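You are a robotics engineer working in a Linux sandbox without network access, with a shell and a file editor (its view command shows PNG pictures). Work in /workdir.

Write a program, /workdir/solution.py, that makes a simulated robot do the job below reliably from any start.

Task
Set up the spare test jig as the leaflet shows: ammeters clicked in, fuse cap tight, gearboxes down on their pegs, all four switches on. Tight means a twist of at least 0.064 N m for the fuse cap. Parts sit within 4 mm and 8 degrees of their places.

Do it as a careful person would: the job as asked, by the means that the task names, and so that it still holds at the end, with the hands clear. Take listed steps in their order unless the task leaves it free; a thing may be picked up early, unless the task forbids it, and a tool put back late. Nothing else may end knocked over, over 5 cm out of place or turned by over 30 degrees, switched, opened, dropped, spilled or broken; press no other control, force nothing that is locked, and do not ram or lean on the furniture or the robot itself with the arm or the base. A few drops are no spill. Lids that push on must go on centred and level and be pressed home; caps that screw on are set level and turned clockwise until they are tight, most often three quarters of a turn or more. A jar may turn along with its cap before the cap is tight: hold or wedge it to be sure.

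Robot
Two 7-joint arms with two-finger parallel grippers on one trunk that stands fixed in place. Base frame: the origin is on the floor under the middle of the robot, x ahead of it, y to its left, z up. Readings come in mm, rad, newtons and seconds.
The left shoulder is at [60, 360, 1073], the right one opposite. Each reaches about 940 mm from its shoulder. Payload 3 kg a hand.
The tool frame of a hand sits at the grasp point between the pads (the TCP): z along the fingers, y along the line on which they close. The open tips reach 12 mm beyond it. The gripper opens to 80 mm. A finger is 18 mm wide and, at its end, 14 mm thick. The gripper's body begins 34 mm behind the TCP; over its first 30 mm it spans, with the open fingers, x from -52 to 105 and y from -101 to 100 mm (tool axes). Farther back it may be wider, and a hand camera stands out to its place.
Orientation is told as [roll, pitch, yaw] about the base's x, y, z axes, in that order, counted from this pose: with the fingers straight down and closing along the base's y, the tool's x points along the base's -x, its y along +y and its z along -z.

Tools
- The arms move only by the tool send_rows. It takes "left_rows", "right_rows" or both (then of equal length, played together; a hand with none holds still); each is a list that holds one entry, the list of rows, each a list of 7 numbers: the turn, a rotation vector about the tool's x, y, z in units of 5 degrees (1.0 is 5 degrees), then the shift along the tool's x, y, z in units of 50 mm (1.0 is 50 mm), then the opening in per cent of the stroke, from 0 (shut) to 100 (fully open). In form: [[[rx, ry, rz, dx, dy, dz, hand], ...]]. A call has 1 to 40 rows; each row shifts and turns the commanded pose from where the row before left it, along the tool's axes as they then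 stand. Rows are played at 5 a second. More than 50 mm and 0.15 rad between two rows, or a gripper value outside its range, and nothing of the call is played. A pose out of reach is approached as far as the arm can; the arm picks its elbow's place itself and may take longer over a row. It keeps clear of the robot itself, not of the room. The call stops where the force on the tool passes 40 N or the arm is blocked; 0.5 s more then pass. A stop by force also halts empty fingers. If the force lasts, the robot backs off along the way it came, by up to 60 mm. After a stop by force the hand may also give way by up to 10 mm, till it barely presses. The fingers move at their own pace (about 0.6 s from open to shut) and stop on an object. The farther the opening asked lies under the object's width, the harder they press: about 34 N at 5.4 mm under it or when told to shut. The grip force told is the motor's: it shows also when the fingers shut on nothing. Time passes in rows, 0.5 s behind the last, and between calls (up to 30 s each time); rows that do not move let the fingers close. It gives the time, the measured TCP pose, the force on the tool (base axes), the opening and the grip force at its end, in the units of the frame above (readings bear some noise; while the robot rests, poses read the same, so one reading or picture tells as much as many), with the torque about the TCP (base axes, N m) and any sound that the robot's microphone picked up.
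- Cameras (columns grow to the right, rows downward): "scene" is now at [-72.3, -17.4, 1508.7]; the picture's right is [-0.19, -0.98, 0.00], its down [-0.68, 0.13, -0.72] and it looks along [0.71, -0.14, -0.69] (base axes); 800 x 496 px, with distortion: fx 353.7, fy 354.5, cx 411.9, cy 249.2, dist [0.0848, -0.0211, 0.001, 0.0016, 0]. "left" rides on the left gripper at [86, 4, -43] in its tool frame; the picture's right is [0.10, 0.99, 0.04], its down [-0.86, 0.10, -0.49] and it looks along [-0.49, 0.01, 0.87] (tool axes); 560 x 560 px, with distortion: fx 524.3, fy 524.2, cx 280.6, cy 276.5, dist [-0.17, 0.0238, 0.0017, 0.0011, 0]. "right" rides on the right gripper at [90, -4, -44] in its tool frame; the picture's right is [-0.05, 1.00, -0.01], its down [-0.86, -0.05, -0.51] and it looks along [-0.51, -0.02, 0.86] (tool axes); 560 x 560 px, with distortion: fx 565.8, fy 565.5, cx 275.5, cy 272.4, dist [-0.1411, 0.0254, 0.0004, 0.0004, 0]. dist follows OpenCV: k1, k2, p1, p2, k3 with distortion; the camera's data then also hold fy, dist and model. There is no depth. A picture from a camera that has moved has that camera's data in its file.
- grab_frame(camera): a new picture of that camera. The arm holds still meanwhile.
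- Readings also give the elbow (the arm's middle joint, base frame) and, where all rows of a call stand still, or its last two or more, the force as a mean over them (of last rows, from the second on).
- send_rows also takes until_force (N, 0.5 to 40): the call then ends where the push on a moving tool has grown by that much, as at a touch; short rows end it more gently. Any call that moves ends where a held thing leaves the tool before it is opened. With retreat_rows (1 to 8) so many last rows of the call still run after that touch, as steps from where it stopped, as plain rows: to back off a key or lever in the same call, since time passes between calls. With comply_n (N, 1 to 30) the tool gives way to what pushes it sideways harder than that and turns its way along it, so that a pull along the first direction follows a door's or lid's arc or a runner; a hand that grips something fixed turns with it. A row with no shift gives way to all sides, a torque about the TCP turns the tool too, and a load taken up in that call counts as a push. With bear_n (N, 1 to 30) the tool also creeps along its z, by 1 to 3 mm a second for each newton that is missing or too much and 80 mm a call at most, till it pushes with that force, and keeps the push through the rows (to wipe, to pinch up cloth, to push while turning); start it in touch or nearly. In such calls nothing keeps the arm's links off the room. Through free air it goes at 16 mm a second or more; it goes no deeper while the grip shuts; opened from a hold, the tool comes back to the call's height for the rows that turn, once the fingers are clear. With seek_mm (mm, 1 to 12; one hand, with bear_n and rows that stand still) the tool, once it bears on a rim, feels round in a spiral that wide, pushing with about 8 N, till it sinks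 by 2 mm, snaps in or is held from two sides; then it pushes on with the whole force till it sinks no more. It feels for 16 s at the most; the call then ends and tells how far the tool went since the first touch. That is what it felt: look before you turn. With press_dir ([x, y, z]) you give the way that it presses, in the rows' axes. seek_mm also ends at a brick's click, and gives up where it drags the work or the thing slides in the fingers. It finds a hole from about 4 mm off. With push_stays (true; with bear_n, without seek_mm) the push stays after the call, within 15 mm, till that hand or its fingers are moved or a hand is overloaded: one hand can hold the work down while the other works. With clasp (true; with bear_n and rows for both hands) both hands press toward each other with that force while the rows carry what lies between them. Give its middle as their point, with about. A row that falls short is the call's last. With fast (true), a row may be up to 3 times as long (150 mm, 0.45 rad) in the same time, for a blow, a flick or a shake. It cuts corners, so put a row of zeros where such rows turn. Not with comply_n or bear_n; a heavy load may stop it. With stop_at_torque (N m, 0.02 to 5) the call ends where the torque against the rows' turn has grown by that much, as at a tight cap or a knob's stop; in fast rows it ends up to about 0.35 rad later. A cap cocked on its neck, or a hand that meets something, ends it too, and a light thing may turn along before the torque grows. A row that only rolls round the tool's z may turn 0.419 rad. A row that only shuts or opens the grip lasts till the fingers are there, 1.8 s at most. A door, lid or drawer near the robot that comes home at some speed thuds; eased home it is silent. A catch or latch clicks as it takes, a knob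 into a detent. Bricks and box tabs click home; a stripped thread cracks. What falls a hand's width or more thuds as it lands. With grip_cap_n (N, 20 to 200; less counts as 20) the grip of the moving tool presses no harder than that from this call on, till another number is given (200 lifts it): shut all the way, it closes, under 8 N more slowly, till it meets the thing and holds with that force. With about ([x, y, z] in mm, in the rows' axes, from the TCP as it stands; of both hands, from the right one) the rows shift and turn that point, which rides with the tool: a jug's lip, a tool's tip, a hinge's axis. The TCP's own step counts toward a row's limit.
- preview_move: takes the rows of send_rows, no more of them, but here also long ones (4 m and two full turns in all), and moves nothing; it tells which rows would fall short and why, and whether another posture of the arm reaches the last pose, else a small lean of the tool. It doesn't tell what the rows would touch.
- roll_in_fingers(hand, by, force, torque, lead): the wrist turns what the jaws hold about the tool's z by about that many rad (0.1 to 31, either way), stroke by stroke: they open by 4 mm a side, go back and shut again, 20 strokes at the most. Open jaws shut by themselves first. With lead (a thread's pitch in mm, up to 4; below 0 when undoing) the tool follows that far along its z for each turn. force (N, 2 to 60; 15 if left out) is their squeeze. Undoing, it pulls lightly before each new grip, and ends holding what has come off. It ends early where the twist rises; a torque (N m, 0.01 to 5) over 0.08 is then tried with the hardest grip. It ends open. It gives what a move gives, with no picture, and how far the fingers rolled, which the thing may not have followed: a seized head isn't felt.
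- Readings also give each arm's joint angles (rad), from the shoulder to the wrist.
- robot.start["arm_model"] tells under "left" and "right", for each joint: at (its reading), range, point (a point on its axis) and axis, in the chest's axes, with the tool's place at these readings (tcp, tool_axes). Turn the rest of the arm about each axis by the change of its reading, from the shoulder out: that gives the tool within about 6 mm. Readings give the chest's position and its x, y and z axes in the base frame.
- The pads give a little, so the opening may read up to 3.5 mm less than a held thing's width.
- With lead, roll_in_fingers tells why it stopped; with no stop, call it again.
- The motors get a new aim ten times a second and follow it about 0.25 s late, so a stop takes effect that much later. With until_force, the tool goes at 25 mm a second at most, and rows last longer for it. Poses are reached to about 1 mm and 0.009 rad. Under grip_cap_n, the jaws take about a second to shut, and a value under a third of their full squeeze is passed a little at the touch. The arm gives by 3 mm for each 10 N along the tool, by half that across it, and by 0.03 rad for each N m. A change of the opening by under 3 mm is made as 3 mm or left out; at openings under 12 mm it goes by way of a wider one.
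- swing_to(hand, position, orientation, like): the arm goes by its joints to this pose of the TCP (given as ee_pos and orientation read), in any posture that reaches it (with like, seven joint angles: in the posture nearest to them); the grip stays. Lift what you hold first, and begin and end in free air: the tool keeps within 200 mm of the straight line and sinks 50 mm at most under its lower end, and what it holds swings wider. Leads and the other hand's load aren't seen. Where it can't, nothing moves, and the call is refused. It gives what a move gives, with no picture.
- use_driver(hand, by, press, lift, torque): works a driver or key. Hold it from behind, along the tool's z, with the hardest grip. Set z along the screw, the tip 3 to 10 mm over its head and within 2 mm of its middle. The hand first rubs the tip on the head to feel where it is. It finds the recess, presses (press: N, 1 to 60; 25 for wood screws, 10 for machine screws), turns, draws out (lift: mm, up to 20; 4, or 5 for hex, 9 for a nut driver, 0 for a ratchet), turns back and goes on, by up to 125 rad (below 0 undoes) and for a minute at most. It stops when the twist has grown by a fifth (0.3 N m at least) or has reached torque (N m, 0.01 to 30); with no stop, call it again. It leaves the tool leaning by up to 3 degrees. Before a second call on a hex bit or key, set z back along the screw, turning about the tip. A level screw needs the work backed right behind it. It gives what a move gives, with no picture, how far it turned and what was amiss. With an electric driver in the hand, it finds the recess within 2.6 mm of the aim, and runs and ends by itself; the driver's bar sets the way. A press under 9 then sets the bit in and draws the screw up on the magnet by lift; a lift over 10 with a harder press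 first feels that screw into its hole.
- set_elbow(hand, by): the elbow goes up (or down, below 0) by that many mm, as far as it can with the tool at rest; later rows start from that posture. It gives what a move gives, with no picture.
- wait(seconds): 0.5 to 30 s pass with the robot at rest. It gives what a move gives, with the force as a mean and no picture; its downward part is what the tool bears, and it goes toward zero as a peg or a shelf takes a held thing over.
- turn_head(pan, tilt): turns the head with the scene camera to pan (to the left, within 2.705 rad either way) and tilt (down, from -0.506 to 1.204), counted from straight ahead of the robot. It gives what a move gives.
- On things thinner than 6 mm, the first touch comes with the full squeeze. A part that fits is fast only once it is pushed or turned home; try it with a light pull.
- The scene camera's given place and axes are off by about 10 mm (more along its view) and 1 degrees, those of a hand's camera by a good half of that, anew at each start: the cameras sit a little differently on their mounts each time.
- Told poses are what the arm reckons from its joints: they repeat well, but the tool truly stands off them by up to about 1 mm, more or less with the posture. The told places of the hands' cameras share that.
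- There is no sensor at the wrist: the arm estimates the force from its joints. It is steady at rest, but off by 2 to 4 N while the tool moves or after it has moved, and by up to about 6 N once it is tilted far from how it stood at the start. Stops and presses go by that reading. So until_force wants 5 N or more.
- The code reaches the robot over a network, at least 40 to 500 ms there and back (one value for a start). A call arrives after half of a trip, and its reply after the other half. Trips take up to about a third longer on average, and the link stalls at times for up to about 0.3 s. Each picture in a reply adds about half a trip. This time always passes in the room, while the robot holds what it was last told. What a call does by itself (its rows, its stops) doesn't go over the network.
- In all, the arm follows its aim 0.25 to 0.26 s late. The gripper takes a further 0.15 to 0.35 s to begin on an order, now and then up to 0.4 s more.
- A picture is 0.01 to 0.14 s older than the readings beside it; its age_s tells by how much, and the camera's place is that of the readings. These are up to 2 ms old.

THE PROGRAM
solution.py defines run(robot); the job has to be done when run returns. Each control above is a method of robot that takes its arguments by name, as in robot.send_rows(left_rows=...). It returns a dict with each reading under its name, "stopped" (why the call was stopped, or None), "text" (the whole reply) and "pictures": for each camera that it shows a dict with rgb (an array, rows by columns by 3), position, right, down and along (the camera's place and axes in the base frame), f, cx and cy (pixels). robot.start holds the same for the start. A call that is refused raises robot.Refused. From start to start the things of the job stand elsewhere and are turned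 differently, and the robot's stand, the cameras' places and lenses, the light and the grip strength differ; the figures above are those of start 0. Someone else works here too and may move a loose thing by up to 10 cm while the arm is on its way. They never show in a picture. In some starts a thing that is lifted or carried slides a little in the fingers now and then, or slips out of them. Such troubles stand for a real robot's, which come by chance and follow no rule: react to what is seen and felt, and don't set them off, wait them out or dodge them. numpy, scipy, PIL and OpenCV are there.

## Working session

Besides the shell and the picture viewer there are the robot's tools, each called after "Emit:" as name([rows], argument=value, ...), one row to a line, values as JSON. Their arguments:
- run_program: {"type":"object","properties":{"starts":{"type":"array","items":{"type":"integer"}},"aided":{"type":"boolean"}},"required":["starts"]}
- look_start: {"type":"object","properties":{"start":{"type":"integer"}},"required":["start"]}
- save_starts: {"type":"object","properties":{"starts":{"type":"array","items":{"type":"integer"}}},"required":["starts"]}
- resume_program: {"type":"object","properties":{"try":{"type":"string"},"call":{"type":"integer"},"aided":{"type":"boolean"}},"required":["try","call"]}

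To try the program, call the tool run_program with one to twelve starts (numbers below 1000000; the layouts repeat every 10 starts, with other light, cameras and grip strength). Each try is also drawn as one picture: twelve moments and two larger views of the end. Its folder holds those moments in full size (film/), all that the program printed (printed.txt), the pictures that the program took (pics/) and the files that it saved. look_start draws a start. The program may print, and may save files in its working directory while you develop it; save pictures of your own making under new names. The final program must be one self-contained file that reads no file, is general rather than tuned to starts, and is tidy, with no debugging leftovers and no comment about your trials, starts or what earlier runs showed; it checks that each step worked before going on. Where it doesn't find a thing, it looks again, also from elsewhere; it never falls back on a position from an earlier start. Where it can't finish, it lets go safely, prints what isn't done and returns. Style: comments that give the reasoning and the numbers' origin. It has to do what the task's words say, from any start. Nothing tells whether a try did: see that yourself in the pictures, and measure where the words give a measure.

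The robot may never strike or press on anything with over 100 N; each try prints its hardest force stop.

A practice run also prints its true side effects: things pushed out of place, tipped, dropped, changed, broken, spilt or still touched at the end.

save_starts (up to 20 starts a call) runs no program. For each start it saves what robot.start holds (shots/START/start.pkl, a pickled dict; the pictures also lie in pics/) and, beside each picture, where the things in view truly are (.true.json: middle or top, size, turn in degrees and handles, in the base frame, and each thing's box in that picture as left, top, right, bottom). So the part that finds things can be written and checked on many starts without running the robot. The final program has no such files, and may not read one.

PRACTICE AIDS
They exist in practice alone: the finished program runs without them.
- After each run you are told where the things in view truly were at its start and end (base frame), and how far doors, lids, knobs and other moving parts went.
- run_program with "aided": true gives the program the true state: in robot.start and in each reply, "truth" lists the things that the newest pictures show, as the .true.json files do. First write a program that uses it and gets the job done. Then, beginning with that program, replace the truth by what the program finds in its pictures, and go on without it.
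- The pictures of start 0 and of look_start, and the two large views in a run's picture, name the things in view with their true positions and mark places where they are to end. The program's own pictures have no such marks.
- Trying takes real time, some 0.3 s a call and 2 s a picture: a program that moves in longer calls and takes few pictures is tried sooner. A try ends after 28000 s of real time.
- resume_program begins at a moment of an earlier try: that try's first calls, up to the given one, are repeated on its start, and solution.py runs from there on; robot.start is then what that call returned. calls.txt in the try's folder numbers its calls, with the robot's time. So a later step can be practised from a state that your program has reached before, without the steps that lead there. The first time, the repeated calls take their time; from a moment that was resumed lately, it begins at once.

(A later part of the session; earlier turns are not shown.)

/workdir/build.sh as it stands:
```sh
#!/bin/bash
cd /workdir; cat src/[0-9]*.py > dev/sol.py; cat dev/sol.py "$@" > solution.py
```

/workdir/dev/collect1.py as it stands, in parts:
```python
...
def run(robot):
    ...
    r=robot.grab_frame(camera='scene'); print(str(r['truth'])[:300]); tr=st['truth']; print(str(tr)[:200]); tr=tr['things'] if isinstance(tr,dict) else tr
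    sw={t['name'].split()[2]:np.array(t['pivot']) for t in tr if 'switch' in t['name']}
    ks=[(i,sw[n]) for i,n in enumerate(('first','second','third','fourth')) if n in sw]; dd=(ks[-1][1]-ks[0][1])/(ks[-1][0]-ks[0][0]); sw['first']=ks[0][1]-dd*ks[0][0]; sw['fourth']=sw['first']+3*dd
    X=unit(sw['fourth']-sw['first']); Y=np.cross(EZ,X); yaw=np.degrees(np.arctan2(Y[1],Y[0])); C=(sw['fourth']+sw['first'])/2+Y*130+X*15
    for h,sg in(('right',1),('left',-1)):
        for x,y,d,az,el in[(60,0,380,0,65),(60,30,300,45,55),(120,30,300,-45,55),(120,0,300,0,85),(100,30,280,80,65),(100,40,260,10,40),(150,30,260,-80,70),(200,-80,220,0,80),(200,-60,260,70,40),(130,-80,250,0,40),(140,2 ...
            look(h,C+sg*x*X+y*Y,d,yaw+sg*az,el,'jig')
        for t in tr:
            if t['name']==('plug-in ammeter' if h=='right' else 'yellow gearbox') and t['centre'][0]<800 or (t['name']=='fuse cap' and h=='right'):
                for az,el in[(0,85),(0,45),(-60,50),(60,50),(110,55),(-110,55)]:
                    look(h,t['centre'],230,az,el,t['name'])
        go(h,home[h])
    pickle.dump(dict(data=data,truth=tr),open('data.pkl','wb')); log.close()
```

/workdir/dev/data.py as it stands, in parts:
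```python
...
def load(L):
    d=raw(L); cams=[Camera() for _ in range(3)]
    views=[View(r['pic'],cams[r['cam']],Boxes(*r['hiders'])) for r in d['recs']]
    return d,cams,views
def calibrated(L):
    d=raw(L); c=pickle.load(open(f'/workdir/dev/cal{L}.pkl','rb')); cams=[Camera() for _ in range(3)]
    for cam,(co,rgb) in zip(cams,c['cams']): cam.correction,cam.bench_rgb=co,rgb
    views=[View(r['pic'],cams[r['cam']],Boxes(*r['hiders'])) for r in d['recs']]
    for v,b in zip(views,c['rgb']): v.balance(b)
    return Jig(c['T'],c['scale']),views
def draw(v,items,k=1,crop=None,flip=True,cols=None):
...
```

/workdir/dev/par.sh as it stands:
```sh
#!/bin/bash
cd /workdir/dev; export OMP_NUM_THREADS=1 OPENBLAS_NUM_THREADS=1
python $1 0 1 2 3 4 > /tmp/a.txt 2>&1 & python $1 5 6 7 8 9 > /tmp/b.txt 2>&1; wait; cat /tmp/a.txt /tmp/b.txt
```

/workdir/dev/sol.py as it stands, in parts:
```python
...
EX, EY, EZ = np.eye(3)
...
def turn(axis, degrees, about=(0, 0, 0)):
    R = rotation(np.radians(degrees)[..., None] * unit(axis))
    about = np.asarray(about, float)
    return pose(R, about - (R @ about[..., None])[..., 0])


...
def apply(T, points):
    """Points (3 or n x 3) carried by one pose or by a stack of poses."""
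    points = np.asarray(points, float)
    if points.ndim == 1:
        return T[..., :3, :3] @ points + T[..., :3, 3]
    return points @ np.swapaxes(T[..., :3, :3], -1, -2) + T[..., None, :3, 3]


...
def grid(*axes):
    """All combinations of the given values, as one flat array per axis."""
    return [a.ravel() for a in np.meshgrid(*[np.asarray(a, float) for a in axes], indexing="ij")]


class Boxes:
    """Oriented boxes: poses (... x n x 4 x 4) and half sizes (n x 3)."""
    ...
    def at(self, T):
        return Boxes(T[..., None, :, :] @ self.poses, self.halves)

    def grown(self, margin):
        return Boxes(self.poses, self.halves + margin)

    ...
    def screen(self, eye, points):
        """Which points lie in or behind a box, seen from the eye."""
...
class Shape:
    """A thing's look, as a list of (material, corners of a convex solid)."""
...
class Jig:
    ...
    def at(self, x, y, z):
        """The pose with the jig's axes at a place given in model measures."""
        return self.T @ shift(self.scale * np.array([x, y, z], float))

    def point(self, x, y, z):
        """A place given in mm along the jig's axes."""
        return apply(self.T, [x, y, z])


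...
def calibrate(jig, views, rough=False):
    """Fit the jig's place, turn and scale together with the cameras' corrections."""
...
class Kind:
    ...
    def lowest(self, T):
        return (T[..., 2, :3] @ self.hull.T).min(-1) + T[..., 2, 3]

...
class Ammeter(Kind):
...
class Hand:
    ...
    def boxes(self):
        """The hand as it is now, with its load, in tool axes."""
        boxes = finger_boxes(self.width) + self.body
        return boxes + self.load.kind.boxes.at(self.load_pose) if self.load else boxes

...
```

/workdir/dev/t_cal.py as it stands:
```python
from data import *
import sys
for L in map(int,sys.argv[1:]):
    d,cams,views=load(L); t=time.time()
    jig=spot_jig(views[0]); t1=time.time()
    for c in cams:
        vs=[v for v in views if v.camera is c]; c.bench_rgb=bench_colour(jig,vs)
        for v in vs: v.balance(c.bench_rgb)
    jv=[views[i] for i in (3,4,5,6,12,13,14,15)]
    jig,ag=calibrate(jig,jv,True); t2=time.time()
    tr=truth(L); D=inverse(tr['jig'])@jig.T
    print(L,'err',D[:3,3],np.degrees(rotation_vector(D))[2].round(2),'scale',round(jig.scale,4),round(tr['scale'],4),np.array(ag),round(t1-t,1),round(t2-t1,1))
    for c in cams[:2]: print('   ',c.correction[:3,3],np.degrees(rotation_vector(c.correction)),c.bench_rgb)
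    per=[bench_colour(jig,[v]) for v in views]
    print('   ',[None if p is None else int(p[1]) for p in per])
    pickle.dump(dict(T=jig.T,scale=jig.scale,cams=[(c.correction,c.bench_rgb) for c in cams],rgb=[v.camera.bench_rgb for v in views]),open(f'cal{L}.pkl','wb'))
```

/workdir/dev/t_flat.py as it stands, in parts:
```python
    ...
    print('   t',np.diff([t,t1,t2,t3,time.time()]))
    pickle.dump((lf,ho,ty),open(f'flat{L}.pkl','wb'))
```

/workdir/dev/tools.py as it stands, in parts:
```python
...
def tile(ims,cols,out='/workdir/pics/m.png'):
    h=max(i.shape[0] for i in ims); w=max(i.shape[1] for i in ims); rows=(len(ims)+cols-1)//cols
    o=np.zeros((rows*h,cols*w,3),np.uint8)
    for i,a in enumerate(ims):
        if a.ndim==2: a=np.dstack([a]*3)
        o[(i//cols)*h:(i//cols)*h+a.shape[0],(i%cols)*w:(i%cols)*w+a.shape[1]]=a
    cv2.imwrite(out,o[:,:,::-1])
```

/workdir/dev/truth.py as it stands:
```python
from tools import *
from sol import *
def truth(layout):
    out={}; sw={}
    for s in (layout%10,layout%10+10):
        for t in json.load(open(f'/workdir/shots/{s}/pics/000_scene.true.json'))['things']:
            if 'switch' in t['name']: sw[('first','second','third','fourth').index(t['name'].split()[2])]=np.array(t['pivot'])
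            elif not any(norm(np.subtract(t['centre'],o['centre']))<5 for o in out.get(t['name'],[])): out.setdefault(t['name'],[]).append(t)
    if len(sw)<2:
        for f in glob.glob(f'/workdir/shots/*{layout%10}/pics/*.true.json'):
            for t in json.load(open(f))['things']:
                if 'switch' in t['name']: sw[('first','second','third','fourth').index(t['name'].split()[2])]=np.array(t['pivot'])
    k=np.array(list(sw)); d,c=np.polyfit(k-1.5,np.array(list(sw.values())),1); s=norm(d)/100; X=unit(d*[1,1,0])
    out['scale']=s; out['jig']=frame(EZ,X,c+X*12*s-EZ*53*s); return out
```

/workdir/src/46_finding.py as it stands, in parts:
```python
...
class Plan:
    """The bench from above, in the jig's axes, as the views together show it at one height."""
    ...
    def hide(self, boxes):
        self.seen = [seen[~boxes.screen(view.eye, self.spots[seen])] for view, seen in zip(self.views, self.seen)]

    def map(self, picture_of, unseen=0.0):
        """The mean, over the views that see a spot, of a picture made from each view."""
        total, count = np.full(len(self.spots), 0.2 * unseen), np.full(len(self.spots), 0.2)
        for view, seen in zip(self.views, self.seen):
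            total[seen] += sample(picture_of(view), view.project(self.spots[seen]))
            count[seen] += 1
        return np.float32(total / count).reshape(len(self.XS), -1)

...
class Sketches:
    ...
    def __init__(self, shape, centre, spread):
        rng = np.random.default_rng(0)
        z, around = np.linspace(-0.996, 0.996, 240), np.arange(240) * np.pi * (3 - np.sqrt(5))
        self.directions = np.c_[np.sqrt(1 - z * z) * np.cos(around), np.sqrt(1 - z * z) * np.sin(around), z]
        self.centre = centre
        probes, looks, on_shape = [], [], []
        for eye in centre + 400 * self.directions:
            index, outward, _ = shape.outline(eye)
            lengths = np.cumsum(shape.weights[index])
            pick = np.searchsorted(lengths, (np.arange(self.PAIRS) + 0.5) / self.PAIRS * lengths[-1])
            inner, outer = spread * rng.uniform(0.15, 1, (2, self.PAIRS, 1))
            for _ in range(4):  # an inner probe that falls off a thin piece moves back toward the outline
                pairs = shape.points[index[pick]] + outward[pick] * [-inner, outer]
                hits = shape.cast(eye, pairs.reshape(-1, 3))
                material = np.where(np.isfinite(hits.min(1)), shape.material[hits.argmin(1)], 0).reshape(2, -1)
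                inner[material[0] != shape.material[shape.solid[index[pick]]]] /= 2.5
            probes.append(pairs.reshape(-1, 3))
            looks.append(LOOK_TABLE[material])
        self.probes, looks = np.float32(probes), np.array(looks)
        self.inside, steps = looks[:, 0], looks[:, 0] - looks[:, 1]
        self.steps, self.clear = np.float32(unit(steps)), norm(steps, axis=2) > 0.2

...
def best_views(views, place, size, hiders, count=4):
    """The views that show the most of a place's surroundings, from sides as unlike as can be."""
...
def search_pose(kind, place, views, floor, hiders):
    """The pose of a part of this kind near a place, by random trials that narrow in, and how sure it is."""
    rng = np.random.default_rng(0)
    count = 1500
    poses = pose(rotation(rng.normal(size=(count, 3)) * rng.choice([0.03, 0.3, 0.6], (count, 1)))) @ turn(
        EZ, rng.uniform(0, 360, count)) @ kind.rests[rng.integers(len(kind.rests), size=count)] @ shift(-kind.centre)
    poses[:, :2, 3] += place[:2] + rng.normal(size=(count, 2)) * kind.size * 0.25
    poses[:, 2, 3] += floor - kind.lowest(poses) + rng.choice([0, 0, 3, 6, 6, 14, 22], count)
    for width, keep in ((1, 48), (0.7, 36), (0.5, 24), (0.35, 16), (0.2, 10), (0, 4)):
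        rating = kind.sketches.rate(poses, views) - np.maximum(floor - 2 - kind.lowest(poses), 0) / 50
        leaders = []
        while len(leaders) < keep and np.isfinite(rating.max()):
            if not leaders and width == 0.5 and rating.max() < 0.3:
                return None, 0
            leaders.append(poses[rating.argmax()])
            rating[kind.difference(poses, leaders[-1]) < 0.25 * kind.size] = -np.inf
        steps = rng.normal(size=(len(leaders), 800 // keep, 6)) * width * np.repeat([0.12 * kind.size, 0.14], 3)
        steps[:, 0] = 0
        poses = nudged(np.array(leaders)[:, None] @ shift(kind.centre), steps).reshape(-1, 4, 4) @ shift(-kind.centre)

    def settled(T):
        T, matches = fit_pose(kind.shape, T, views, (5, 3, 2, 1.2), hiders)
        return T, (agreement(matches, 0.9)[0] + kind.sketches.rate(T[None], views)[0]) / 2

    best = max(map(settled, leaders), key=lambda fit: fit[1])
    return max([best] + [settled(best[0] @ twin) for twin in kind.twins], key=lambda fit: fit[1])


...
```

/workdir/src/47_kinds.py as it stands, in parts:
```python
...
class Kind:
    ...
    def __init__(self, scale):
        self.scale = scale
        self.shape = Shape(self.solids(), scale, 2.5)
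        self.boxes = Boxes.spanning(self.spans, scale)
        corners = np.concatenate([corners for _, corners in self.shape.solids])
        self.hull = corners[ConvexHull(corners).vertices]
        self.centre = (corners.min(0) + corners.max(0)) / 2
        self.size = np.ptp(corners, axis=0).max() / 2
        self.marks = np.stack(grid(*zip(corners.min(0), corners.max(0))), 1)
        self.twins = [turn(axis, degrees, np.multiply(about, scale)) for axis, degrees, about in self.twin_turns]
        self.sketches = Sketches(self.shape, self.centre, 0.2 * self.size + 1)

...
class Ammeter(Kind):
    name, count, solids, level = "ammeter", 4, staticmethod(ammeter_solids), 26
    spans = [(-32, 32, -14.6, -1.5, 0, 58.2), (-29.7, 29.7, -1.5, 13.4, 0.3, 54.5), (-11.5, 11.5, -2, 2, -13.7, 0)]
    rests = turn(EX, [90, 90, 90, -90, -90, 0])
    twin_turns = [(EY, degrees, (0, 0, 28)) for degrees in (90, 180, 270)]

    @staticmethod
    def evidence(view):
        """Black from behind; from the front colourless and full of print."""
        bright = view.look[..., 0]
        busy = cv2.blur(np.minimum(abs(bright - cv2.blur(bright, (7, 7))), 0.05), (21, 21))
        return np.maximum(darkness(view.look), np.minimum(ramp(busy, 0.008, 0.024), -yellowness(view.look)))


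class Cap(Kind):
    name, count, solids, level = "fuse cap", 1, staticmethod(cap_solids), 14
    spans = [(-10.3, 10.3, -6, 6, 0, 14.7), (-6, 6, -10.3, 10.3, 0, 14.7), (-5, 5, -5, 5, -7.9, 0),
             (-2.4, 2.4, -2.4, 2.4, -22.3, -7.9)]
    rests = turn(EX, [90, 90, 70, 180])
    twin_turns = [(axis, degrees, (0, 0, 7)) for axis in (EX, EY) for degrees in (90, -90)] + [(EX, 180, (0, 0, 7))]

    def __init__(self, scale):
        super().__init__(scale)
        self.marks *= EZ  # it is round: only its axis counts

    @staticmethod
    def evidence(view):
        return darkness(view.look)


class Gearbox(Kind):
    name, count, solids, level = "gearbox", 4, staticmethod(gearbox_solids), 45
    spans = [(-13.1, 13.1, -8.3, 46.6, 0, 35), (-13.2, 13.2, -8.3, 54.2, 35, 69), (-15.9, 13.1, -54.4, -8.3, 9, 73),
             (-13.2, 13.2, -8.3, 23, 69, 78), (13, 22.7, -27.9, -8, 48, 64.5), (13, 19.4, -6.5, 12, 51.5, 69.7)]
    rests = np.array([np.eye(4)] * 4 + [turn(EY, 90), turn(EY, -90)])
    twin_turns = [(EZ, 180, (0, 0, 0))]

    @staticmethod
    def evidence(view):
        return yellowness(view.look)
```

```bash
cd /workdir
cat >> src/46_finding.py <<'E'

def find_parts(kind, wanted, jig, views, known, allowed, log=None):
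    """Poses of up to `wanted` parts. `known` are boxes round all else; `allowed` weighs the plan's spots."""
    plan = Plan(jig, views, kind.level * kind.scale, known)
    pictures = {view: kind.evidence(view) for view in views}
    found, untried = [], np.ones(len(plan.spots), bool)
    for _ in range(3 * wanted + 5):
        evidence = np.minimum(plan.map(pictures.get, -0.3), allowed)
        merit = cv2.GaussianBlur(evidence, (0, 0), 0.35 * kind.size / plan.CELL).ravel()
        k = np.where(untried, merit, -1).argmax()
        if len(found) == wanted or merit[k] < -0.2:
            break
        place = plan.spots[k]
        untried &= norm(plan.spots - place, axis=1) > 0.6 * kind.size
        chosen = best_views(views, place, 0.7 * kind.size, known)
        T, sure = search_pose(kind, place, chosen, jig.bench, known) if len(chosen) > 1 else (None, 0)
        if log is not None: log.append((plan.places[k],merit[k],T,sure,chosen,kind.boxes.at(T).gap(known) if sure else 0))
        if sure > 0.5 and kind.boxes.at(T).gap(known) > -0.25 * kind.size:
            found.append(T)
            known += kind.boxes.at(T)
            plan.hide(kind.boxes.at(T).grown(2))
    return found

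E
./build.sh; cd dev; cat > t_parts.py <<'E'
from data import *
import sys,warnings; warnings.simplefilter('ignore')
for L in map(int,sys.argv[1:]):
    jig,views=calibrated(L); tr=truth(L); views=views[1:]; t=time.time()
    lf,ho,ty=pickle.load(open(f'flat{L}.pkl','rb'))
    kinds=[K(jig.scale) for K in (Gearbox,Ammeter,Cap)]; print(L,'kinds',round(time.time()-t,1))
    known=jig.boxes+lf+ho; out=[]
    spots=apply(jig.T,np.stack(grid(Plan.XS,Plan.YS,[3]),1))
    def under(b): return b.screen(jig.point(0,100,1e6),spots).reshape(len(Plan.XS),-1)
    for kind,name in zip(kinds,('yellow gearbox','plug-in ammeter','fuse cap')):
        allowed=np.ones((len(Plan.XS),len(Plan.YS)),np.float32); allowed[:,Plan.YS<-72]=-1
        allowed[under((ho if kind is kinds[0] else ty).grown(6))]=-0.1
        log=[]; t=time.time(); found=find_parts(kind,kind.count,jig,views,known,allowed,log)
        print('  ',name,len(found),round(time.time()-t,1))
        for p,m,T,sure,ch,gap in log:
            d=min([norm(apply(T,kind.centre)-x['centre']) for x in tr[name]]) if sure else -1
            print('      ',p[:2],'merit %.2f sure %.2f n %d gap %.1f err %.1f'%(m,sure,len(ch),gap,d))
            if any(T is f for f in found): out.append((kinds.index(kind),T,[views.index(v)+1 for v in ch]))
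        for T in found: known+=kind.boxes.at(T)
    pickle.dump(out,open(f'parts{L}.pkl','wb'))
E
./par.sh t_parts.py
```

```text
0 kinds 1.5
   yellow gearbox 4 3.2
       [-220.   96.] merit 0.76 sure 0.68 n 4 gap -1.4 err 2.3
       [-300.  212.] merit 0.58 sure 0.73 n 4 gap 22.4 err 1.2
       [-448.  156.] merit 0.58 sure 0.83 n 4 gap 40.0 err 2.8
       [-384.   56.] merit 0.55 sure 0.66 n 4 gap 40.0 err 1.2
   plug-in ammeter 4 3.0
       [236. 124.] merit 0.95 sure 0.76 n 4 gap 0.2 err 0.7
       [536. 208.] merit 0.92 sure 0.87 n 4 gap 40.0 err 1.1
       [492.  60.] merit 0.74 sure 0.83 n 3 gap 9.9 err 0.8
       [144. 348.] merit 0.69 sure 0.35 n 4 gap -8.2 err 247.0
       [400. -20.] merit 0.69 sure 0.86 n 2 gap 16.5 err 1.6
   fuse cap 0 3.5
       [-600.  -56.] merit 0.74 sure 0.37 n 2 gap 40.0 err 919.2
       [-600.  -24.] merit 0.72 sure 0.37 n 2 gap 40.0 err 913.6
       [-600.  -44.] merit 0.72 sure 0.37 n 2 gap 40.0 err 918.3
       [-600.  -12.] merit 0.68 sure 0.36 n 2 gap 40.0 err 912.4
       [-208.   52.] merit 0.63 sure 0.41 n 3 gap -0.3 err 527.7
       [-600.  176.] merit 0.62 sure 0.38 n 4 gap 40.0 err 903.3
       [-600.  164.] merit 0.60 sure 0.39 n 4 gap 40.0 err 902.7
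       [-600.  188.] merit 0.59 sure 0.39 n 4 gap 40.0 err 903.3
1 kinds 1.6
   yellow gearbox 4 3.2
       [-420.  260.] merit 0.65 sure 0.77 n 4 gap 40.0 err 2.4
       [-152.  284.] merit 0.59 sure 0.71 n 4 gap 25.8 err 1.8
       [-224.   48.] merit 0.55 sure 0.64 n 4 gap 1.7 err 1.2
       [-228.  164.] merit 0.51 sure 0.63 n 4 gap 4.1 err 2.4
   plug-in ammeter 4 2.5
       [256. 136.] merit 0.95 sure 0.83 n 4 gap 7.0 err 1.0
       [412. 320.] merit 0.93 sure 0.84 n 4 gap -2.6 err 2.5
       [320. -40.] merit 0.86 sure 0.86 n 2 gap 26.6 err 1.4
       [360. 204.] merit 0.84 sure 0.80 n 4 gap -1.8 err 1.4
   fuse cap 0 3.8
       [-600.  128.] merit 0.87 sure 0.36 n 4 gap 40.0 err 864.1
       [-600.  116.] merit 0.87 sure 0.36 n 3 gap 40.0 err 864.6
       [-600.  104.] merit 0.87 sure 0.36 n 3 gap 40.0 err 863.4
       [-600.  140.] merit 0.86 sure 0.36 n 4 gap 40.0 err 864.6
       [-600.   92.] merit 0.86 sure 0.36 n 3 gap 40.0 err 862.1
       [-600.   60.] merit 0.86 sure 0.36 n 3 gap 40.0 err 862.0
       [-600.   80.] merit 0.85 sure 0.36 n 3 gap 40.0 err 862.4
       [-600.   48.] merit 0.84 sure 0.36 n 2 gap 40.0 err 862.1
2 kinds 1.7
   yellow gearbox 4 3.4
       [-264.  280.] merit 0.77 sure 0.74 n 4 gap 22.1 err 1.1
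       [-276.  140.] merit 0.68 sure 0.64 n 4 gap 8.1 err 1.4
       [-468.  264.] merit 0.54 sure 0.83 n 4 gap 40.0 err 0.8
       [-468.   64.] merit 0.39 sure 0.75 n 3 gap 40.0 err 1.3
   plug-in ammeter 2 9.0
       [500. 224.] merit 0.90 sure 0.88 n 4 gap -0.3 err 1.6
       [244.  84.] merit 0.85 sure 0.40 n 4 gap -15.0 err 36.9
       [256. 104.] merit 0.79 sure 0.40 n 4 gap -12.2 err 22.6
       [232. 104.] merit 0.75 sure 0.38 n 4 gap -25.6 err 55.3
       [268.  84.] merit 0.74 sure 0.43 n 4 gap -12.2 err 22.4
       [280. 104.] merit 0.70 sure 0.41 n 4 gap -13.2 err 23.8
       [304. 112.] merit 0.67 sure 0.65 n 4 gap 2.2 err 1.4
       [232.  64.] merit 0.67 sure 0.44 n 2 gap -9.5 err 28.0
       [-20. 344.] merit 0.67 sure 0.36 n 4 gap -21.9 err 381.0
       [256.  64.] merit 0.61 sure 0.51 n 3 gap -16.1 err 37.2
       [220.  84.] merit 0.59 sure 0.46 n 4 gap -7.7 err 21.6
       [  4. 340.] merit 0.55 sure 0.36 n 4 gap -16.7 err 342.6
       [-600.  172.] merit 0.55 sure 0.23 n 3 gap 40.0 err 864.9
       [-44. 344.] merit 0.53 sure 0.49 n 4 gap -22.7 err 408.3
       [244. 124.] merit 0.48 sure 0.33 n 4 gap -14.2 err 59.0
       [-272.  476.] merit 0.48 sure 0.28 n 4 gap -8.4 err 648.2
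       [104. 340.] merit 0.47 sure 0.36 n 4 gap -16.9 err 289.8
   fuse cap 0 4.5
       [256.  84.] merit 0.92 sure 0.42 n 3 gap -5.4 err 135.9
       [244.  84.] merit 0.86 sure 0.44 n 4 gap 13.1 err 106.9
       [260.  96.] merit 0.86 sure 0.36 n 4 gap -9.3 err 135.0
       [268.  84.] merit 0.85 sure 0.34 n 4 gap -8.9 err 136.2
       [248.  96.] merit 0.79 sure 0.43 n 4 gap 13.2 err 106.2
       [228. 116.] merit 0.75 sure 0.38 n 4 gap -7.3 err 143.3
       [240. 120.] merit 0.73 sure 0.37 n 4 gap 5.6 err 164.7
       [268. 108.] merit 0.72 sure 0.43 n 4 gap -5.0 err 168.2
3 kinds 1.4
   yellow gearbox 4 3.0
       [-288.  120.] merit 0.56 sure 0.54 n 4 gap 33.2 err 1.3
       [-404.  288.] merit 0.48 sure 0.72 n 4 gap 40.0 err 0.9
       [-168.  276.] merit 0.40 sure 0.65 n 4 gap 1.7 err 1.4
       [-348.   16.] merit 0.35 sure 0.66 n 2 gap 19.6 err 2.1
   plug-in ammeter 4 3.4
       [288. 272.] merit 0.94 sure 0.74 n 4 gap -5.3 err 2.3
       [192. 296.] merit 0.91 sure 0.70 n 4 gap -0.6 err 2.4
       [ 64. 304.] merit 0.91 sure 0.46 n 4 gap -1.8 err 4.8
       [ 76. 284.] merit 0.87 sure 0.77 n 4 gap 5.1 err 0.6
       [200. 352.] merit 0.84 sure 0.37 n 4 gap -11.5 err 96.7
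       [400. 160.] merit 0.76 sure 0.76 n 4 gap -0.4 err 2.2
   fuse cap 1 3.3
       [-240.  436.] merit 0.79 sure 0.40 n 4 gap -4.4 err 861.4
       [-240.  448.] merit 0.78 sure 0.40 n 4 gap -4.4 err 862.4
       [-240.  424.] merit 0.78 sure 0.41 n 4 gap -2.8 err 844.4
       [-240.  460.] merit 0.78 sure 0.37 n 4 gap -3.5 err 872.8
       [-240.  472.] merit 0.77 sure 0.36 n 4 gap -2.0 err 882.6
       [-240.  412.] merit 0.76 sure 0.41 n 4 gap -2.6 err 845.4
       [-236.  400.] merit 0.75 sure 0.44 n 4 gap -4.8 err 842.6
       [-456.  316.] merit 0.72 sure 0.50 n 4 gap -2.0 err 1020.4
4 kinds 1.7
   yellow gearbox 4 2.8
       [-260.   48.] merit 0.86 sure 0.59 n 3 gap -0.6 err 2.1
       [-276.  336.] merit 0.58 sure 0.83 n 4 gap 40.0 err 0.9
       [-284.   20.] merit 0.56 sure 0.54 n 2 gap 9.4 err 5.7
       [-448.   40.] merit 0.50 sure 0.78 n 3 gap 40.0 err 1.1
   plug-in ammeter 4 2.7
       [508. 112.] merit 0.88 sure 0.80 n 4 gap -0.8 err 0.5
       [340. -32.] merit 0.86 sure 0.88 n 2 gap 8.7 err 0.9
       [512. 252.] merit 0.86 sure 0.86 n 4 gap 0.6 err 1.1
       [300. 236.] merit 0.84 sure 0.86 n 4 gap 1.5 err 1.4
   fuse cap 0 2.5
       [-600.  -36.] merit 0.55 sure 0.33 n 2 gap 40.0 err 1017.4
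       [-600.  -24.] merit 0.50 sure 0.34 n 2 gap 40.0 err 1014.5
       [-228.  144.] merit 0.50 sure 0.40 n 4 gap 4.8 err 642.3
       [-600.  -48.] merit 0.50 sure 0.00 n 1 gap 0.0 err -1.0
       [-224.  156.] merit 0.45 sure 0.44 n 4 gap -14.3 err 629.0
       [-224.  168.] merit 0.42 sure 0.44 n 4 gap -8.8 err 634.2
       [-600.  324.] merit 0.42 sure 0.41 n 3 gap 40.0 err 1020.8
       [-600.  -12.] merit 0.40 sure 0.33 n 2 gap 40.0 err 1015.0
5 kinds 1.4
   yellow gearbox 4 2.7
       [-192.  256.] merit 0.63 sure 0.74 n 4 gap -0.1 err 1.7
       [-488.  152.] merit 0.60 sure 0.80 n 4 gap 40.0 err 2.0
       [-440.    4.] merit 0.50 sure 0.75 n 3 gap 40.0 err 1.6
       [-260.   -4.] merit 0.47 sure 0.79 n 2 gap 34.8 err 2.3
   plug-in ammeter 4 2.7
       [304. 308.] merit 0.96 sure 0.79 n 4 gap -2.1 err 2.6
       [460. 284.] merit 0.94 sure 0.82 n 4 gap -1.8 err 2.5
       [396. 320.] merit 0.93 sure 0.82 n 4 gap -2.0 err 2.6
       [460. 156.] merit 0.89 sure 0.82 n 4 gap -0.5 err 2.2
   fuse cap 0 3.8
       [-600.  160.] merit 0.74 sure 0.42 n 3 gap 40.0 err 1008.9
       [-600.  -28.] merit 0.73 sure 0.36 n 2 gap 40.0 err 992.8
       [-600.  -56.] merit 0.72 sure 0.37 n 2 gap 40.0 err 993.5
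       [-600.  148.] merit 0.72 sure 0.41 n 3 gap 40.0 err 1005.6
       [-600.  136.] merit 0.71 sure 0.37 n 3 gap 40.0 err 1003.6
       [-600.  -40.] merit 0.70 sure 0.37 n 2 gap 40.0 err 993.5
       [-600.  124.] merit 0.69 sure 0.36 n 3 gap 40.0 err 1002.6
       [-600.  -16.] merit 0.68 sure 0.36 n 2 gap 40.0 err 991.9
6 kinds 1.6
   yellow gearbox 4 3.1
       [-284.  132.] merit 0.56 sure 0.73 n 4 gap 27.9 err 1.5
       [-276.  292.] merit 0.52 sure 0.78 n 4 gap 40.0 err 1.3
       [-240.   48.] merit 0.46 sure 0.74 n 4 gap 3.5 err 1.4
       [-488.  104.] merit 0.37 sure 0.81 n 4 gap 40.0 err 2.0
   plug-in ammeter 4 2.1
       [468. 268.] merit 0.94 sure 0.88 n 4 gap 0.5 err 1.6
       [540. 124.] merit 0.92 sure 0.88 n 3 gap 6.6 err 1.1
       [552.   4.] merit 0.86 sure 0.85 n 2 gap 13.9 err 0.9
       [472. -20.] merit 0.85 sure 0.85 n 2 gap -0.1 err 1.3
   fuse cap 1 2.3
       [-200.   72.] merit 0.75 sure 0.41 n 4 gap -7.5 err 622.0
       [-204.   60.] merit 0.75 sure 0.47 n 2 gap -7.4 err 632.7
       [-600.  -56.] merit 0.71 sure 0.00 n 1 gap 0.0 err -1.0
       [-196.   84.] merit 0.71 sure 0.38 n 4 gap -3.6 err 618.8
       [-600.  -44.] merit 0.70 sure 0.33 n 2 gap 40.0 err 1036.9
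       [388. 260.] merit 0.70 sure 0.90 n 4 gap 9.0 err 1.3
7 kinds 1.7
   yellow gearbox 4 2.9
       [-152.  268.] merit 0.71 sure 0.70 n 4 gap 14.9 err 1.9
       [-492.  116.] merit 0.60 sure 0.80 n 3 gap 40.0 err 1.5
       [-404.  300.] merit 0.48 sure 0.76 n 4 gap 40.0 err 1.0
       [-256.  -24.] merit 0.32 sure 0.74 n 2 gap -2.0 err 2.2
   plug-in ammeter 4 2.7
       [304. 248.] merit 0.95 sure 0.88 n 4 gap -0.1 err 0.7
       [236. 116.] merit 0.94 sure 0.76 n 4 gap 0.0 err 1.1
       [488. 196.] merit 0.91 sure 0.81 n 4 gap -0.7 err 1.5
       [500.  68.] merit 0.77 sure 0.87 n 3 gap -1.3 err 1.4
   fuse cap 0 1.6
       [-600.  152.] merit 0.84 sure 0.37 n 3 gap 40.0 err 960.7
       [-600.  164.] merit 0.81 sure 0.39 n 3 gap 40.0 err 956.1
       [-600.  140.] merit 0.81 sure 0.37 n 2 gap 40.0 err 965.0
       [-600.  -12.] merit 0.80 sure 0.34 n 2 gap 40.0 err 1008.5
       [-600.  -48.] merit 0.78 sure 0.00 n 1 gap 0.0 err -1.0
       [-600.  -24.] merit 0.78 sure 0.00 n 1 gap 0.0 err -1.0
       [-600.  -36.] merit 0.77 sure 0.00 n 1 gap 0.0 err -1.0
       [-600.  188.] merit 0.76 sure 0.43 n 2 gap 40.0 err 949.5
8 kinds 1.7
   yellow gearbox 4 2.6
       [-440.  188.] merit 0.70 sure 0.80 n 4 gap 40.0 err 1.6
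       [-244.  248.] merit 0.62 sure 0.72 n 4 gap 4.2 err 1.3
       [-264.  -12.] merit 0.56 sure 0.80 n 2 gap 21.3 err 2.1
       [-436.   56.] merit 0.49 sure 0.70 n 3 gap 40.0 err 0.5
   plug-in ammeter 4 2.3
       [300. 296.] merit 0.93 sure 0.85 n 4 gap -1.2 err 2.3
       [420. 236.] merit 0.90 sure 0.82 n 4 gap -2.9 err 2.5
       [516. 132.] merit 0.87 sure 0.82 n 3 gap 4.2 err 2.8
       [384. 108.] merit 0.76 sure 0.71 n 4 gap 0.7 err 1.1
   fuse cap 1 0.6
       [500.  76.] merit 0.57 sure 0.88 n 3 gap 4.6 err 25.9
9 kinds 1.7
   yellow gearbox 4 2.6
       [-236.  156.] merit 0.71 sure 0.68 n 4 gap 0.3 err 2.3
       [-456.   24.] merit 0.46 sure 0.71 n 2 gap 40.0 err 2.0
       [-456.  156.] merit 0.45 sure 0.78 n 4 gap 20.2 err 3.3
       [-340.  -24.] merit 0.29 sure 0.75 n 2 gap 37.2 err 2.1
   plug-in ammeter 4 2.5
       [316. 380.] merit 0.94 sure 0.82 n 4 gap 10.6 err 0.6
       [392. 384.] merit 0.93 sure 0.84 n 4 gap 6.4 err 0.9
       [516. 192.] merit 0.90 sure 0.83 n 4 gap -1.3 err 1.7
       [508.  32.] merit 0.76 sure 0.77 n 2 gap 6.2 err 0.6
   fuse cap 1 0.9
       [252. 292.] merit 0.73 sure 0.89 n 4 gap 40.0 err 0.8
```

```bash
cd /workdir && python - <<'E'
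s=open('src/46_finding.py').read()
s=s.replace('''        merit = cv2.GaussianBlur(evidence, (0, 0), 0.35 * kind.size / plan.CELL).ravel()
        k = np.where(untried, merit, -1).argmax()
        if len(found) == wanted or merit[k] < -0.2:''','''        patch = cv2.GaussianBlur(evidence, (0, 0), 0.3 * kind.size / plan.CELL)
        # A patch counts less where it runs on to two opposite sides, as a shadow along an edge does.
        steps = np.round(apply(turn(EZ, np.arange(0, 180, 15)), 1.5 * kind.size / plan.CELL * EX)[:, :2]).astype(int)
        runs_on = np.max([np.roll(patch, step, (0, 1)) + np.roll(patch, -step, (0, 1)) for step in steps], 0) / 2
        merit = (patch - 0.8 * runs_on).ravel()
        k = np.where(untried, merit, -1).argmax()
        if len(found) == wanted or merit[k] < 0.1:''')
s=s.replace("for _ in range(3 * wanted + 5):","for _ in range(4 * wanted + 8):")
s=s.replace("if sure > 0.5 and","if sure > kind.sure_enough and")
s=s.replace('''    rng = np.random.default_rng(0)
    count = 1500
''','''    rng, count = kind.rng, 3000
''')
s=s.replace("rng.choice([0, 0, 3, 6, 6, 14, 22], count)","rng.choice([0, 0, 3, 6, 6, 12, 18, 26], count)")
open('src/46_finding.py','w').write(s)
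s=open('src/47_kinds.py').read()
s=s.replace("        self.scale = scale\n","        self.scale, self.rng = scale, np.random.default_rng(0)\n")
s=s.replace('''    name, count, solids, level = "ammeter", 4, staticmethod(ammeter_solids), 26''','''    name, count, solids, level, sure_enough = "ammeter", 4, staticmethod(ammeter_solids), 26, 0.57''')
s=s.replace('''    name, count, solids, level = "fuse cap", 1, staticmethod(cap_solids), 14''','''    name, count, solids, level, sure_enough = "fuse cap", 1, staticmethod(cap_solids), 14, 0.62''')
s=s.replace('''    name, count, solids, level = "gearbox", 4, staticmethod(gearbox_solids), 45''','''    name, count, solids, level, sure_enough = "gearbox", 4, staticmethod(gearbox_solids), 45, 0.5''')
open('src/47_kinds.py','w').write(s)
s=open('dev/t_parts.py').read()
s=s.replace("print('  ',name,len(found),round(time.time()-t,1))","print('  ',name,len(found),'tries',len(log),round(time.time()-t,1),end=': ')")
s=s.replace("            print('      ',p[:2],'merit %.2f sure %.2f n %d gap %.1f err %.1f'%(m,sure,len(ch),gap,d))","            if d<30 or sure>0.48: print('[m%.2f s%.2f e%.1f]'%(m,sure,d),end=' ')")
s=s.replace("        for T in found: known+=","        print()\n        for T in found: known+=")
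open('dev/t_parts.py','w').write(s)
E
./build.sh; dev/par.sh t_parts.py; cd dev; python -c "
from data import *
print(truth(8)['fuse cap']); print(truth(2)['plug-in ammeter'])"
```

```text
0 kinds 1.6
   yellow gearbox 4 tries 4 3.6: [m1.31 s0.76 e2.0] [m1.22 s0.72 e1.5] [m1.31 s0.82 e2.8] [m1.18 s0.73 e1.1] 
   plug-in ammeter 4 tries 4 2.9: [m1.24 s0.87 e1.1] [m0.99 s0.83 e0.7] [m0.90 s0.76 e0.7] [m0.90 s0.86 e1.6] 
   fuse cap 1 tries 1 1.1: [m0.97 s0.77 e0.7] 
1 kinds 1.7
   yellow gearbox 4 tries 4 3.9: [m1.23 s0.77 e2.4] [m1.04 s0.68 e1.8] [m0.91 s0.66 e1.3] [m0.87 s0.61 e2.4] 
   plug-in ammeter 4 tries 5 3.7: [m1.23 s0.80 e1.4] [m1.27 s0.84 e2.5] [m1.11 s0.86 e1.4] [m0.93 s0.83 e1.1] 
   fuse cap 1 tries 1 1.1: [m1.13 s0.91 e1.1] 
2 kinds 1.7
   yellow gearbox 4 tries 4 3.6: [m1.41 s0.74 e1.1] [m1.27 s0.83 e0.8] [m1.23 s0.70 e1.2] [m1.18 s0.75 e1.3] 
   plug-in ammeter 3 tries 24 12.9: [m1.35 s0.88 e1.6] [m0.83 s0.00 e-1.0] [m0.75 s0.56 e150.4] [m0.75 s0.87 e1.3] [m0.70 s0.65 e1.4] [m0.75 s0.46 e23.3] [m0.69 s0.44 e22.3] [m0.59 s0.00 e-1.0] [m0.57 s0.51 e323.4] [m0.47 s0.48 e28.6] [m0.47 s0.49 e40.5] [m0.47 s0.00 e-1.0] [m0.47 s0.82 e1.9] [m0.40 s0.83 e2.0] 
   fuse cap 1 tries 1 0.9: [m1.10 s0.87 e1.2] 
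3 kinds 1.7
   yellow gearbox 4 tries 4 3.5: [m1.21 s0.72 e0.9] [m1.02 s0.66 e1.4] [m0.94 s0.56 e1.4] [m0.95 s0.66 e2.4] 
   plug-in ammeter 4 tries 20 10.6: [m1.25 s0.76 e2.2] [m1.11 s0.74 e2.4] [m0.62 s0.76 e3.2] [m0.59 s0.53 e8.9] [m0.55 s0.00 e-1.0] [m0.51 s0.36 e25.1] [m0.51 s0.00 e-1.0] [m0.45 s0.76 e0.6] 
   fuse cap 1 tries 1 0.8: [m1.44 s0.89 e1.3] 
4 kinds 1.7
   yellow gearbox 4 tries 5 3.4: [m1.32 s0.77 e1.1] [m1.26 s0.83 e0.8] [m1.24 s0.47 e3.0] [m1.13 s0.59 e1.8] [m1.14 s0.55 e4.6] 
   plug-in ammeter 4 tries 4 2.4: [m1.33 s0.80 e0.5] [m1.27 s0.86 e1.1] [m1.17 s0.86 e1.4] [m1.00 s0.88 e0.9] 
   fuse cap 1 tries 1 0.9: [m1.08 s0.83 e1.1] 
5 kinds 1.6
   yellow gearbox 4 tries 4 3.2: [m1.32 s0.80 e2.0] [m1.30 s0.76 e1.6] [m1.23 s0.74 e1.7] [m1.16 s0.78 e2.3] 
   plug-in ammeter 4 tries 5 3.8: [m1.25 s0.82 e2.1] [m0.98 s0.82 e2.5] [m0.99 s0.82 e2.6] [m0.93 s0.79 e2.6] 
   fuse cap 1 tries 1 1.1: [m1.37 s0.91 e1.6] 
6 kinds 1.6
   yellow gearbox 4 tries 4 3.6: [m1.21 s0.78 e1.2] [m1.15 s0.81 e2.0] [m0.94 s0.74 e1.4] [m1.19 s0.74 e1.5] 
   plug-in ammeter 4 tries 4 2.3: [m1.19 s0.88 e1.1] [m1.18 s0.88 e1.6] [m0.96 s0.85 e1.3] [m1.02 s0.85 e0.9] 
   fuse cap 1 tries 1 1.0: [m1.33 s0.90 e1.3] 
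7 kinds 1.5
   yellow gearbox 4 tries 4 2.6: [m1.33 s0.70 e1.9] [m1.29 s0.75 e1.5] [m1.10 s0.75 e1.0] [m1.08 s0.75 e1.8] 
   plug-in ammeter 4 tries 5 3.4: [m1.30 s0.88 e0.7] [m1.26 s0.81 e1.5] [m1.15 s0.87 e1.4] [m1.02 s0.76 e1.1] 
   fuse cap 1 tries 1 0.8: [m1.48 s0.92 e0.8] 
8 kinds 1.7
   yellow gearbox 4 tries 4 2.5: [m1.30 s0.72 e1.3] [m1.24 s0.80 e2.1] [m1.18 s0.81 e1.6] [m1.05 s0.81 e1.5] 
   plug-in ammeter 4 tries 4 2.7: [m1.34 s0.82 e2.5] [m1.27 s0.85 e2.3] [m1.14 s0.73 e0.9] [m1.07 s0.83 e2.5] 
   fuse cap 1 tries 1 0.9: [m1.16 s0.88 e25.9] 
9 kinds 1.7
   yellow gearbox 4 tries 4 3.0: [m1.30 s0.68 e2.5] [m1.01 s0.76 e2.0] [m0.94 s0.73 e2.3] [m1.08 s0.78 e3.3] 
   plug-in ammeter 4 tries 4 3.2: [m1.26 s0.83 e1.7] [m1.12 s0.70 e0.8] [m0.95 s0.84 e0.9] [m0.98 s0.82 e0.6] 
   fuse cap 1 tries 1 1.0: [m1.50 s0.90 e0.9] 
[{'name': 'fuse cap', 'centre': [626.0, -444.0, 764.0], 'size': [22.0, 22.0, 41.0], 'yaw': -115.0, 'tilt': 180, 'foot_top_z': [744.0, 784.0], 'box': [554, 272, 563, 285]}]
[{'name': 'plug-in ammeter', 'centre': [666.0, -154.0, 779.0], 'size': [67.0, 29.0, 75.0], 'yaw': 135.0, 'tilt': 69, 'foot_top_z': [745.0, 814.0], 'box': [464, 238, 491, 261]}, {'name': 'plug-in ammeter', 'centre': [526.0, -235.0, 755.0], 'size': [67.0, 29.0, 75.0], 'yaw': -112.0, 'tilt': 90, 'foot_top_z': [740.0, 769.0], 'box': [492, 280, 522, 309]}, {'name': 'plug-in ammeter', 'centre': [680.0, -105.0, 758.0], 'size': [67.0, 29.0, 75.0], 'yaw': -167.0, 'tilt': 83, 'foot_top_z': [738.0, 777.0], 'box': [449, 241, 472, 261]}, {'name': 'plug-in ammeter', 'centre': [774.0, -353.0, 758.0], 'size': [67.0, 29.0, 75.0], 'yaw': 87.0, 'tilt': 90, 'foot_top_z': [740.0, 777.0], 'box': [522, 227, 547, 247]}]
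```

```bash
cd /workdir/dev && cat > /tmp/r.py <<'E'
import sys; sys.path.insert(0,'/workdir/dev')
from data import *
ims=[]
for L,sel in ((8,lambda o:o[0]==2),(2,lambda o:o[0]==1 and o[1][2,3]>765),(4,lambda o:o[0]==0 and o[1][1,3]<300)):
    jig,views=calibrated(L); out=pickle.load(open(f'parts{L}.pkl','rb'))
    shapes=[Shape(f(),jig.scale,2.5) for f in (gearbox_solids,ammeter_solids,cap_solids)]
    k,T,vs=[o for o in out if sel(o)][0]
    print(L,T)
    ims+=[draw(views[i],[(shapes[o[0]],o[1]) for o in out],2,(T[:3,3],180)) for i in (vs*2)[:4]]
tile(ims,4)
E
python /tmp/r.py
```

```text
8 [[  -0.64    0.76   -0.01  627.14]
 [  -0.76   -0.64    0.02 -443.24]
 [   0.01    0.02    1.    742.28]
 [   0.      0.      0.      1.  ]]
2 [[  -0.69   -0.1     0.72  649.41]
 [   0.68   -0.42    0.6  -167.71]
 [   0.24    0.9     0.35  772.6 ]
 [   0.      0.      0.      1.  ]]
4 [[  0.14   0.99  -0.07 615.18]
 [ -0.98   0.13  -0.18 253.72]
 [ -0.17   0.1    0.98 739.02]
 [  0.     0.     0.     1.  ]]
```

View /workdir/pics/m.png

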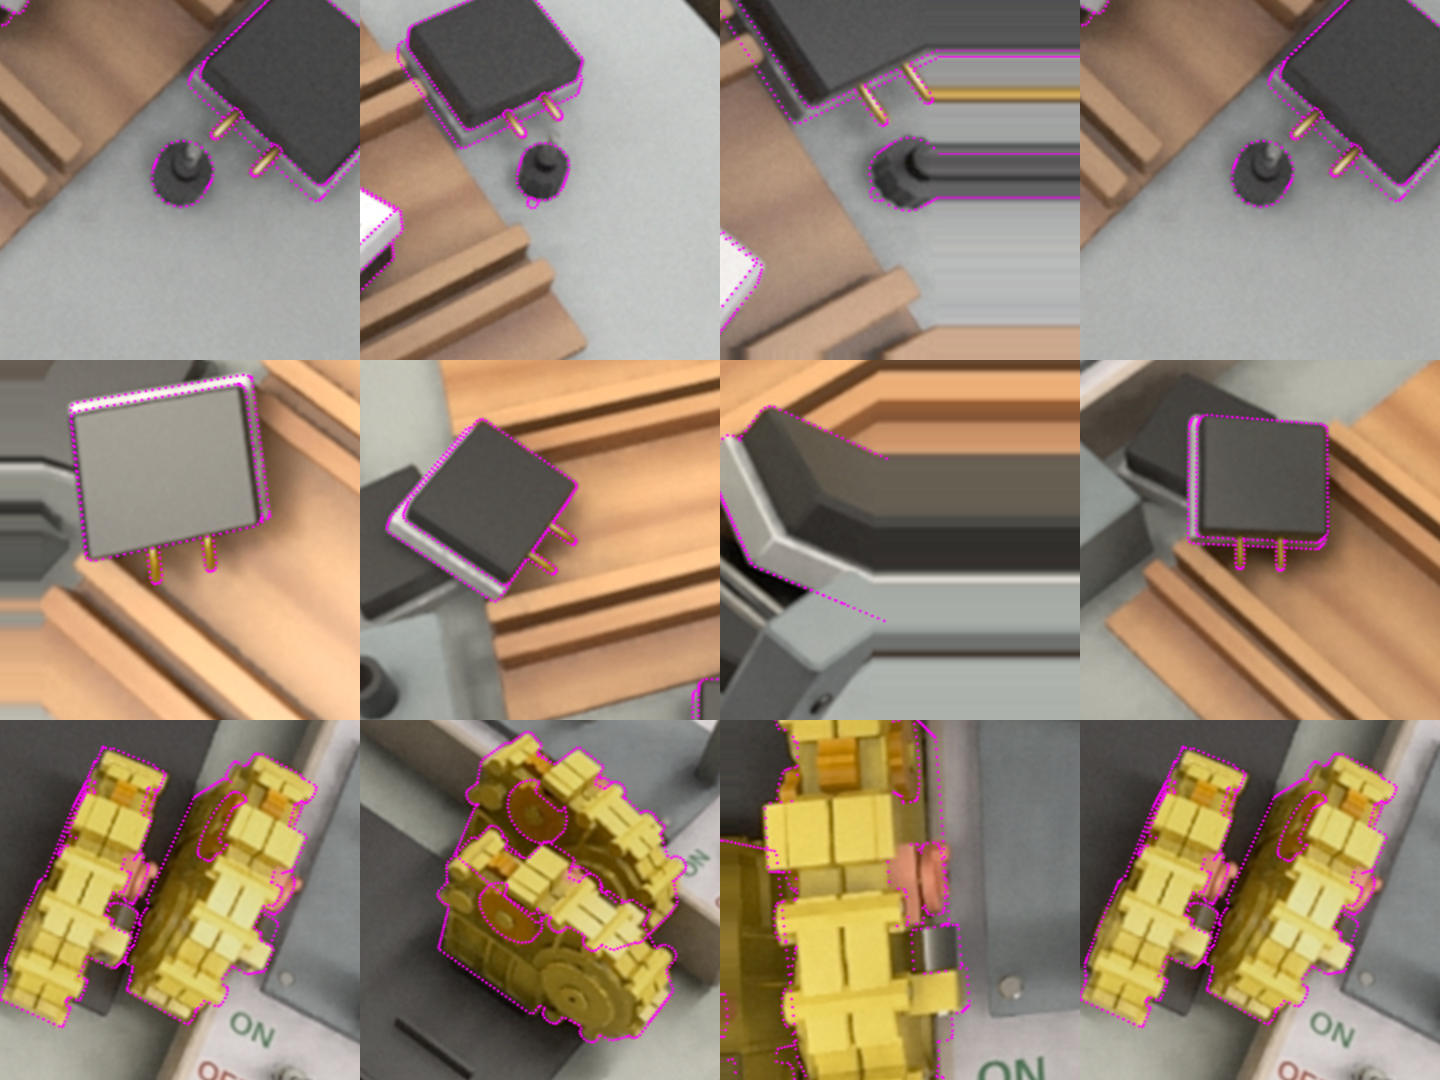

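```bash
cd /workdir && python - <<'E'
s=open('src/46_finding.py').read()
s=s.replace('''    for width, keep in ((1, 48)''','''
    def rate(poses):
        return kind.sketches.rate(poses, views) - np.maximum(floor - 3 - kind.lowest(poses), 0) / 25

    for width, keep in ((1, 48)''')
s=s.replace('''        rating = kind.sketches.rate(poses, views) - np.maximum(floor - 2 - kind.lowest(poses), 0) / 50
        leaders = []
''','''        rating, leaders = rate(poses), []
''')
s=s.replace("kind.sketches.rate(T[None], views)[0]) / 2","rate(T[None])[0]) / 2")
open('src/46_finding.py','w').write(s)
E
./build.sh; cd dev; cat > /tmp/r.py <<'E'
import sys; sys.path.insert(0,'/workdir/dev')
from data import *
L=2
jig,views=calibrated(L); out=pickle.load(open(f'parts{L}.pkl','rb')); lf,ho,ty=pickle.load(open(f'flat{L}.pkl','rb'))
k=Ammeter(jig.scale); up=[o for o in out if o[0]==1 and o[1][2,3]>765][0][1]
known=jig.boxes+ho+k.boxes.at(up); p=np.array([680,-105,765.])
ch=best_views(views[1:],p,25,known); print([views.index(v) for v in ch])
for i in range(5):
    T,s=search_pose(k,p,ch,jig.bench,known)
    print(s,apply(T,k.centre),k.lowest(T)-jig.bench,[(j,round(float(g),1)) for j in range(len(known.halves)) if (g:=k.boxes.at(T).gap(Boxes(known.poses[j:j+1],known.halves[j:j+1])))<1])
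tile([draw(v,[(k.shape,T),(jig.shape,jig.T)],2,(p,180)) for v in ch],4)
E
python /tmp/r.py
```

```text
[14, 10, 16, 12]
0.4175949795605357 [674.67 -82.4  764.43] -2.5308599644775995 [(0, -22.5), (1, 0.6), (2, -0.4)]
0.4302722962927575 [676.81 -90.18 759.87] -0.8219448658815054 [(0, -15.4), (1, -0.0)]
0.3571669524230253 [679.34 -93.1  767.29] -4.91556846095591 [(0, -8.0), (38, -2.1)]
0.3956936934590054 [675.02 -85.55 781.62] 1.264292742311909 [(0, -13.4), (38, -2.5)]
0.3942103368073252 [658.04 -87.5  779.52] 16.09368801392361 [(0, -7.6), (2, -5.2), (38, -5.8)]
```

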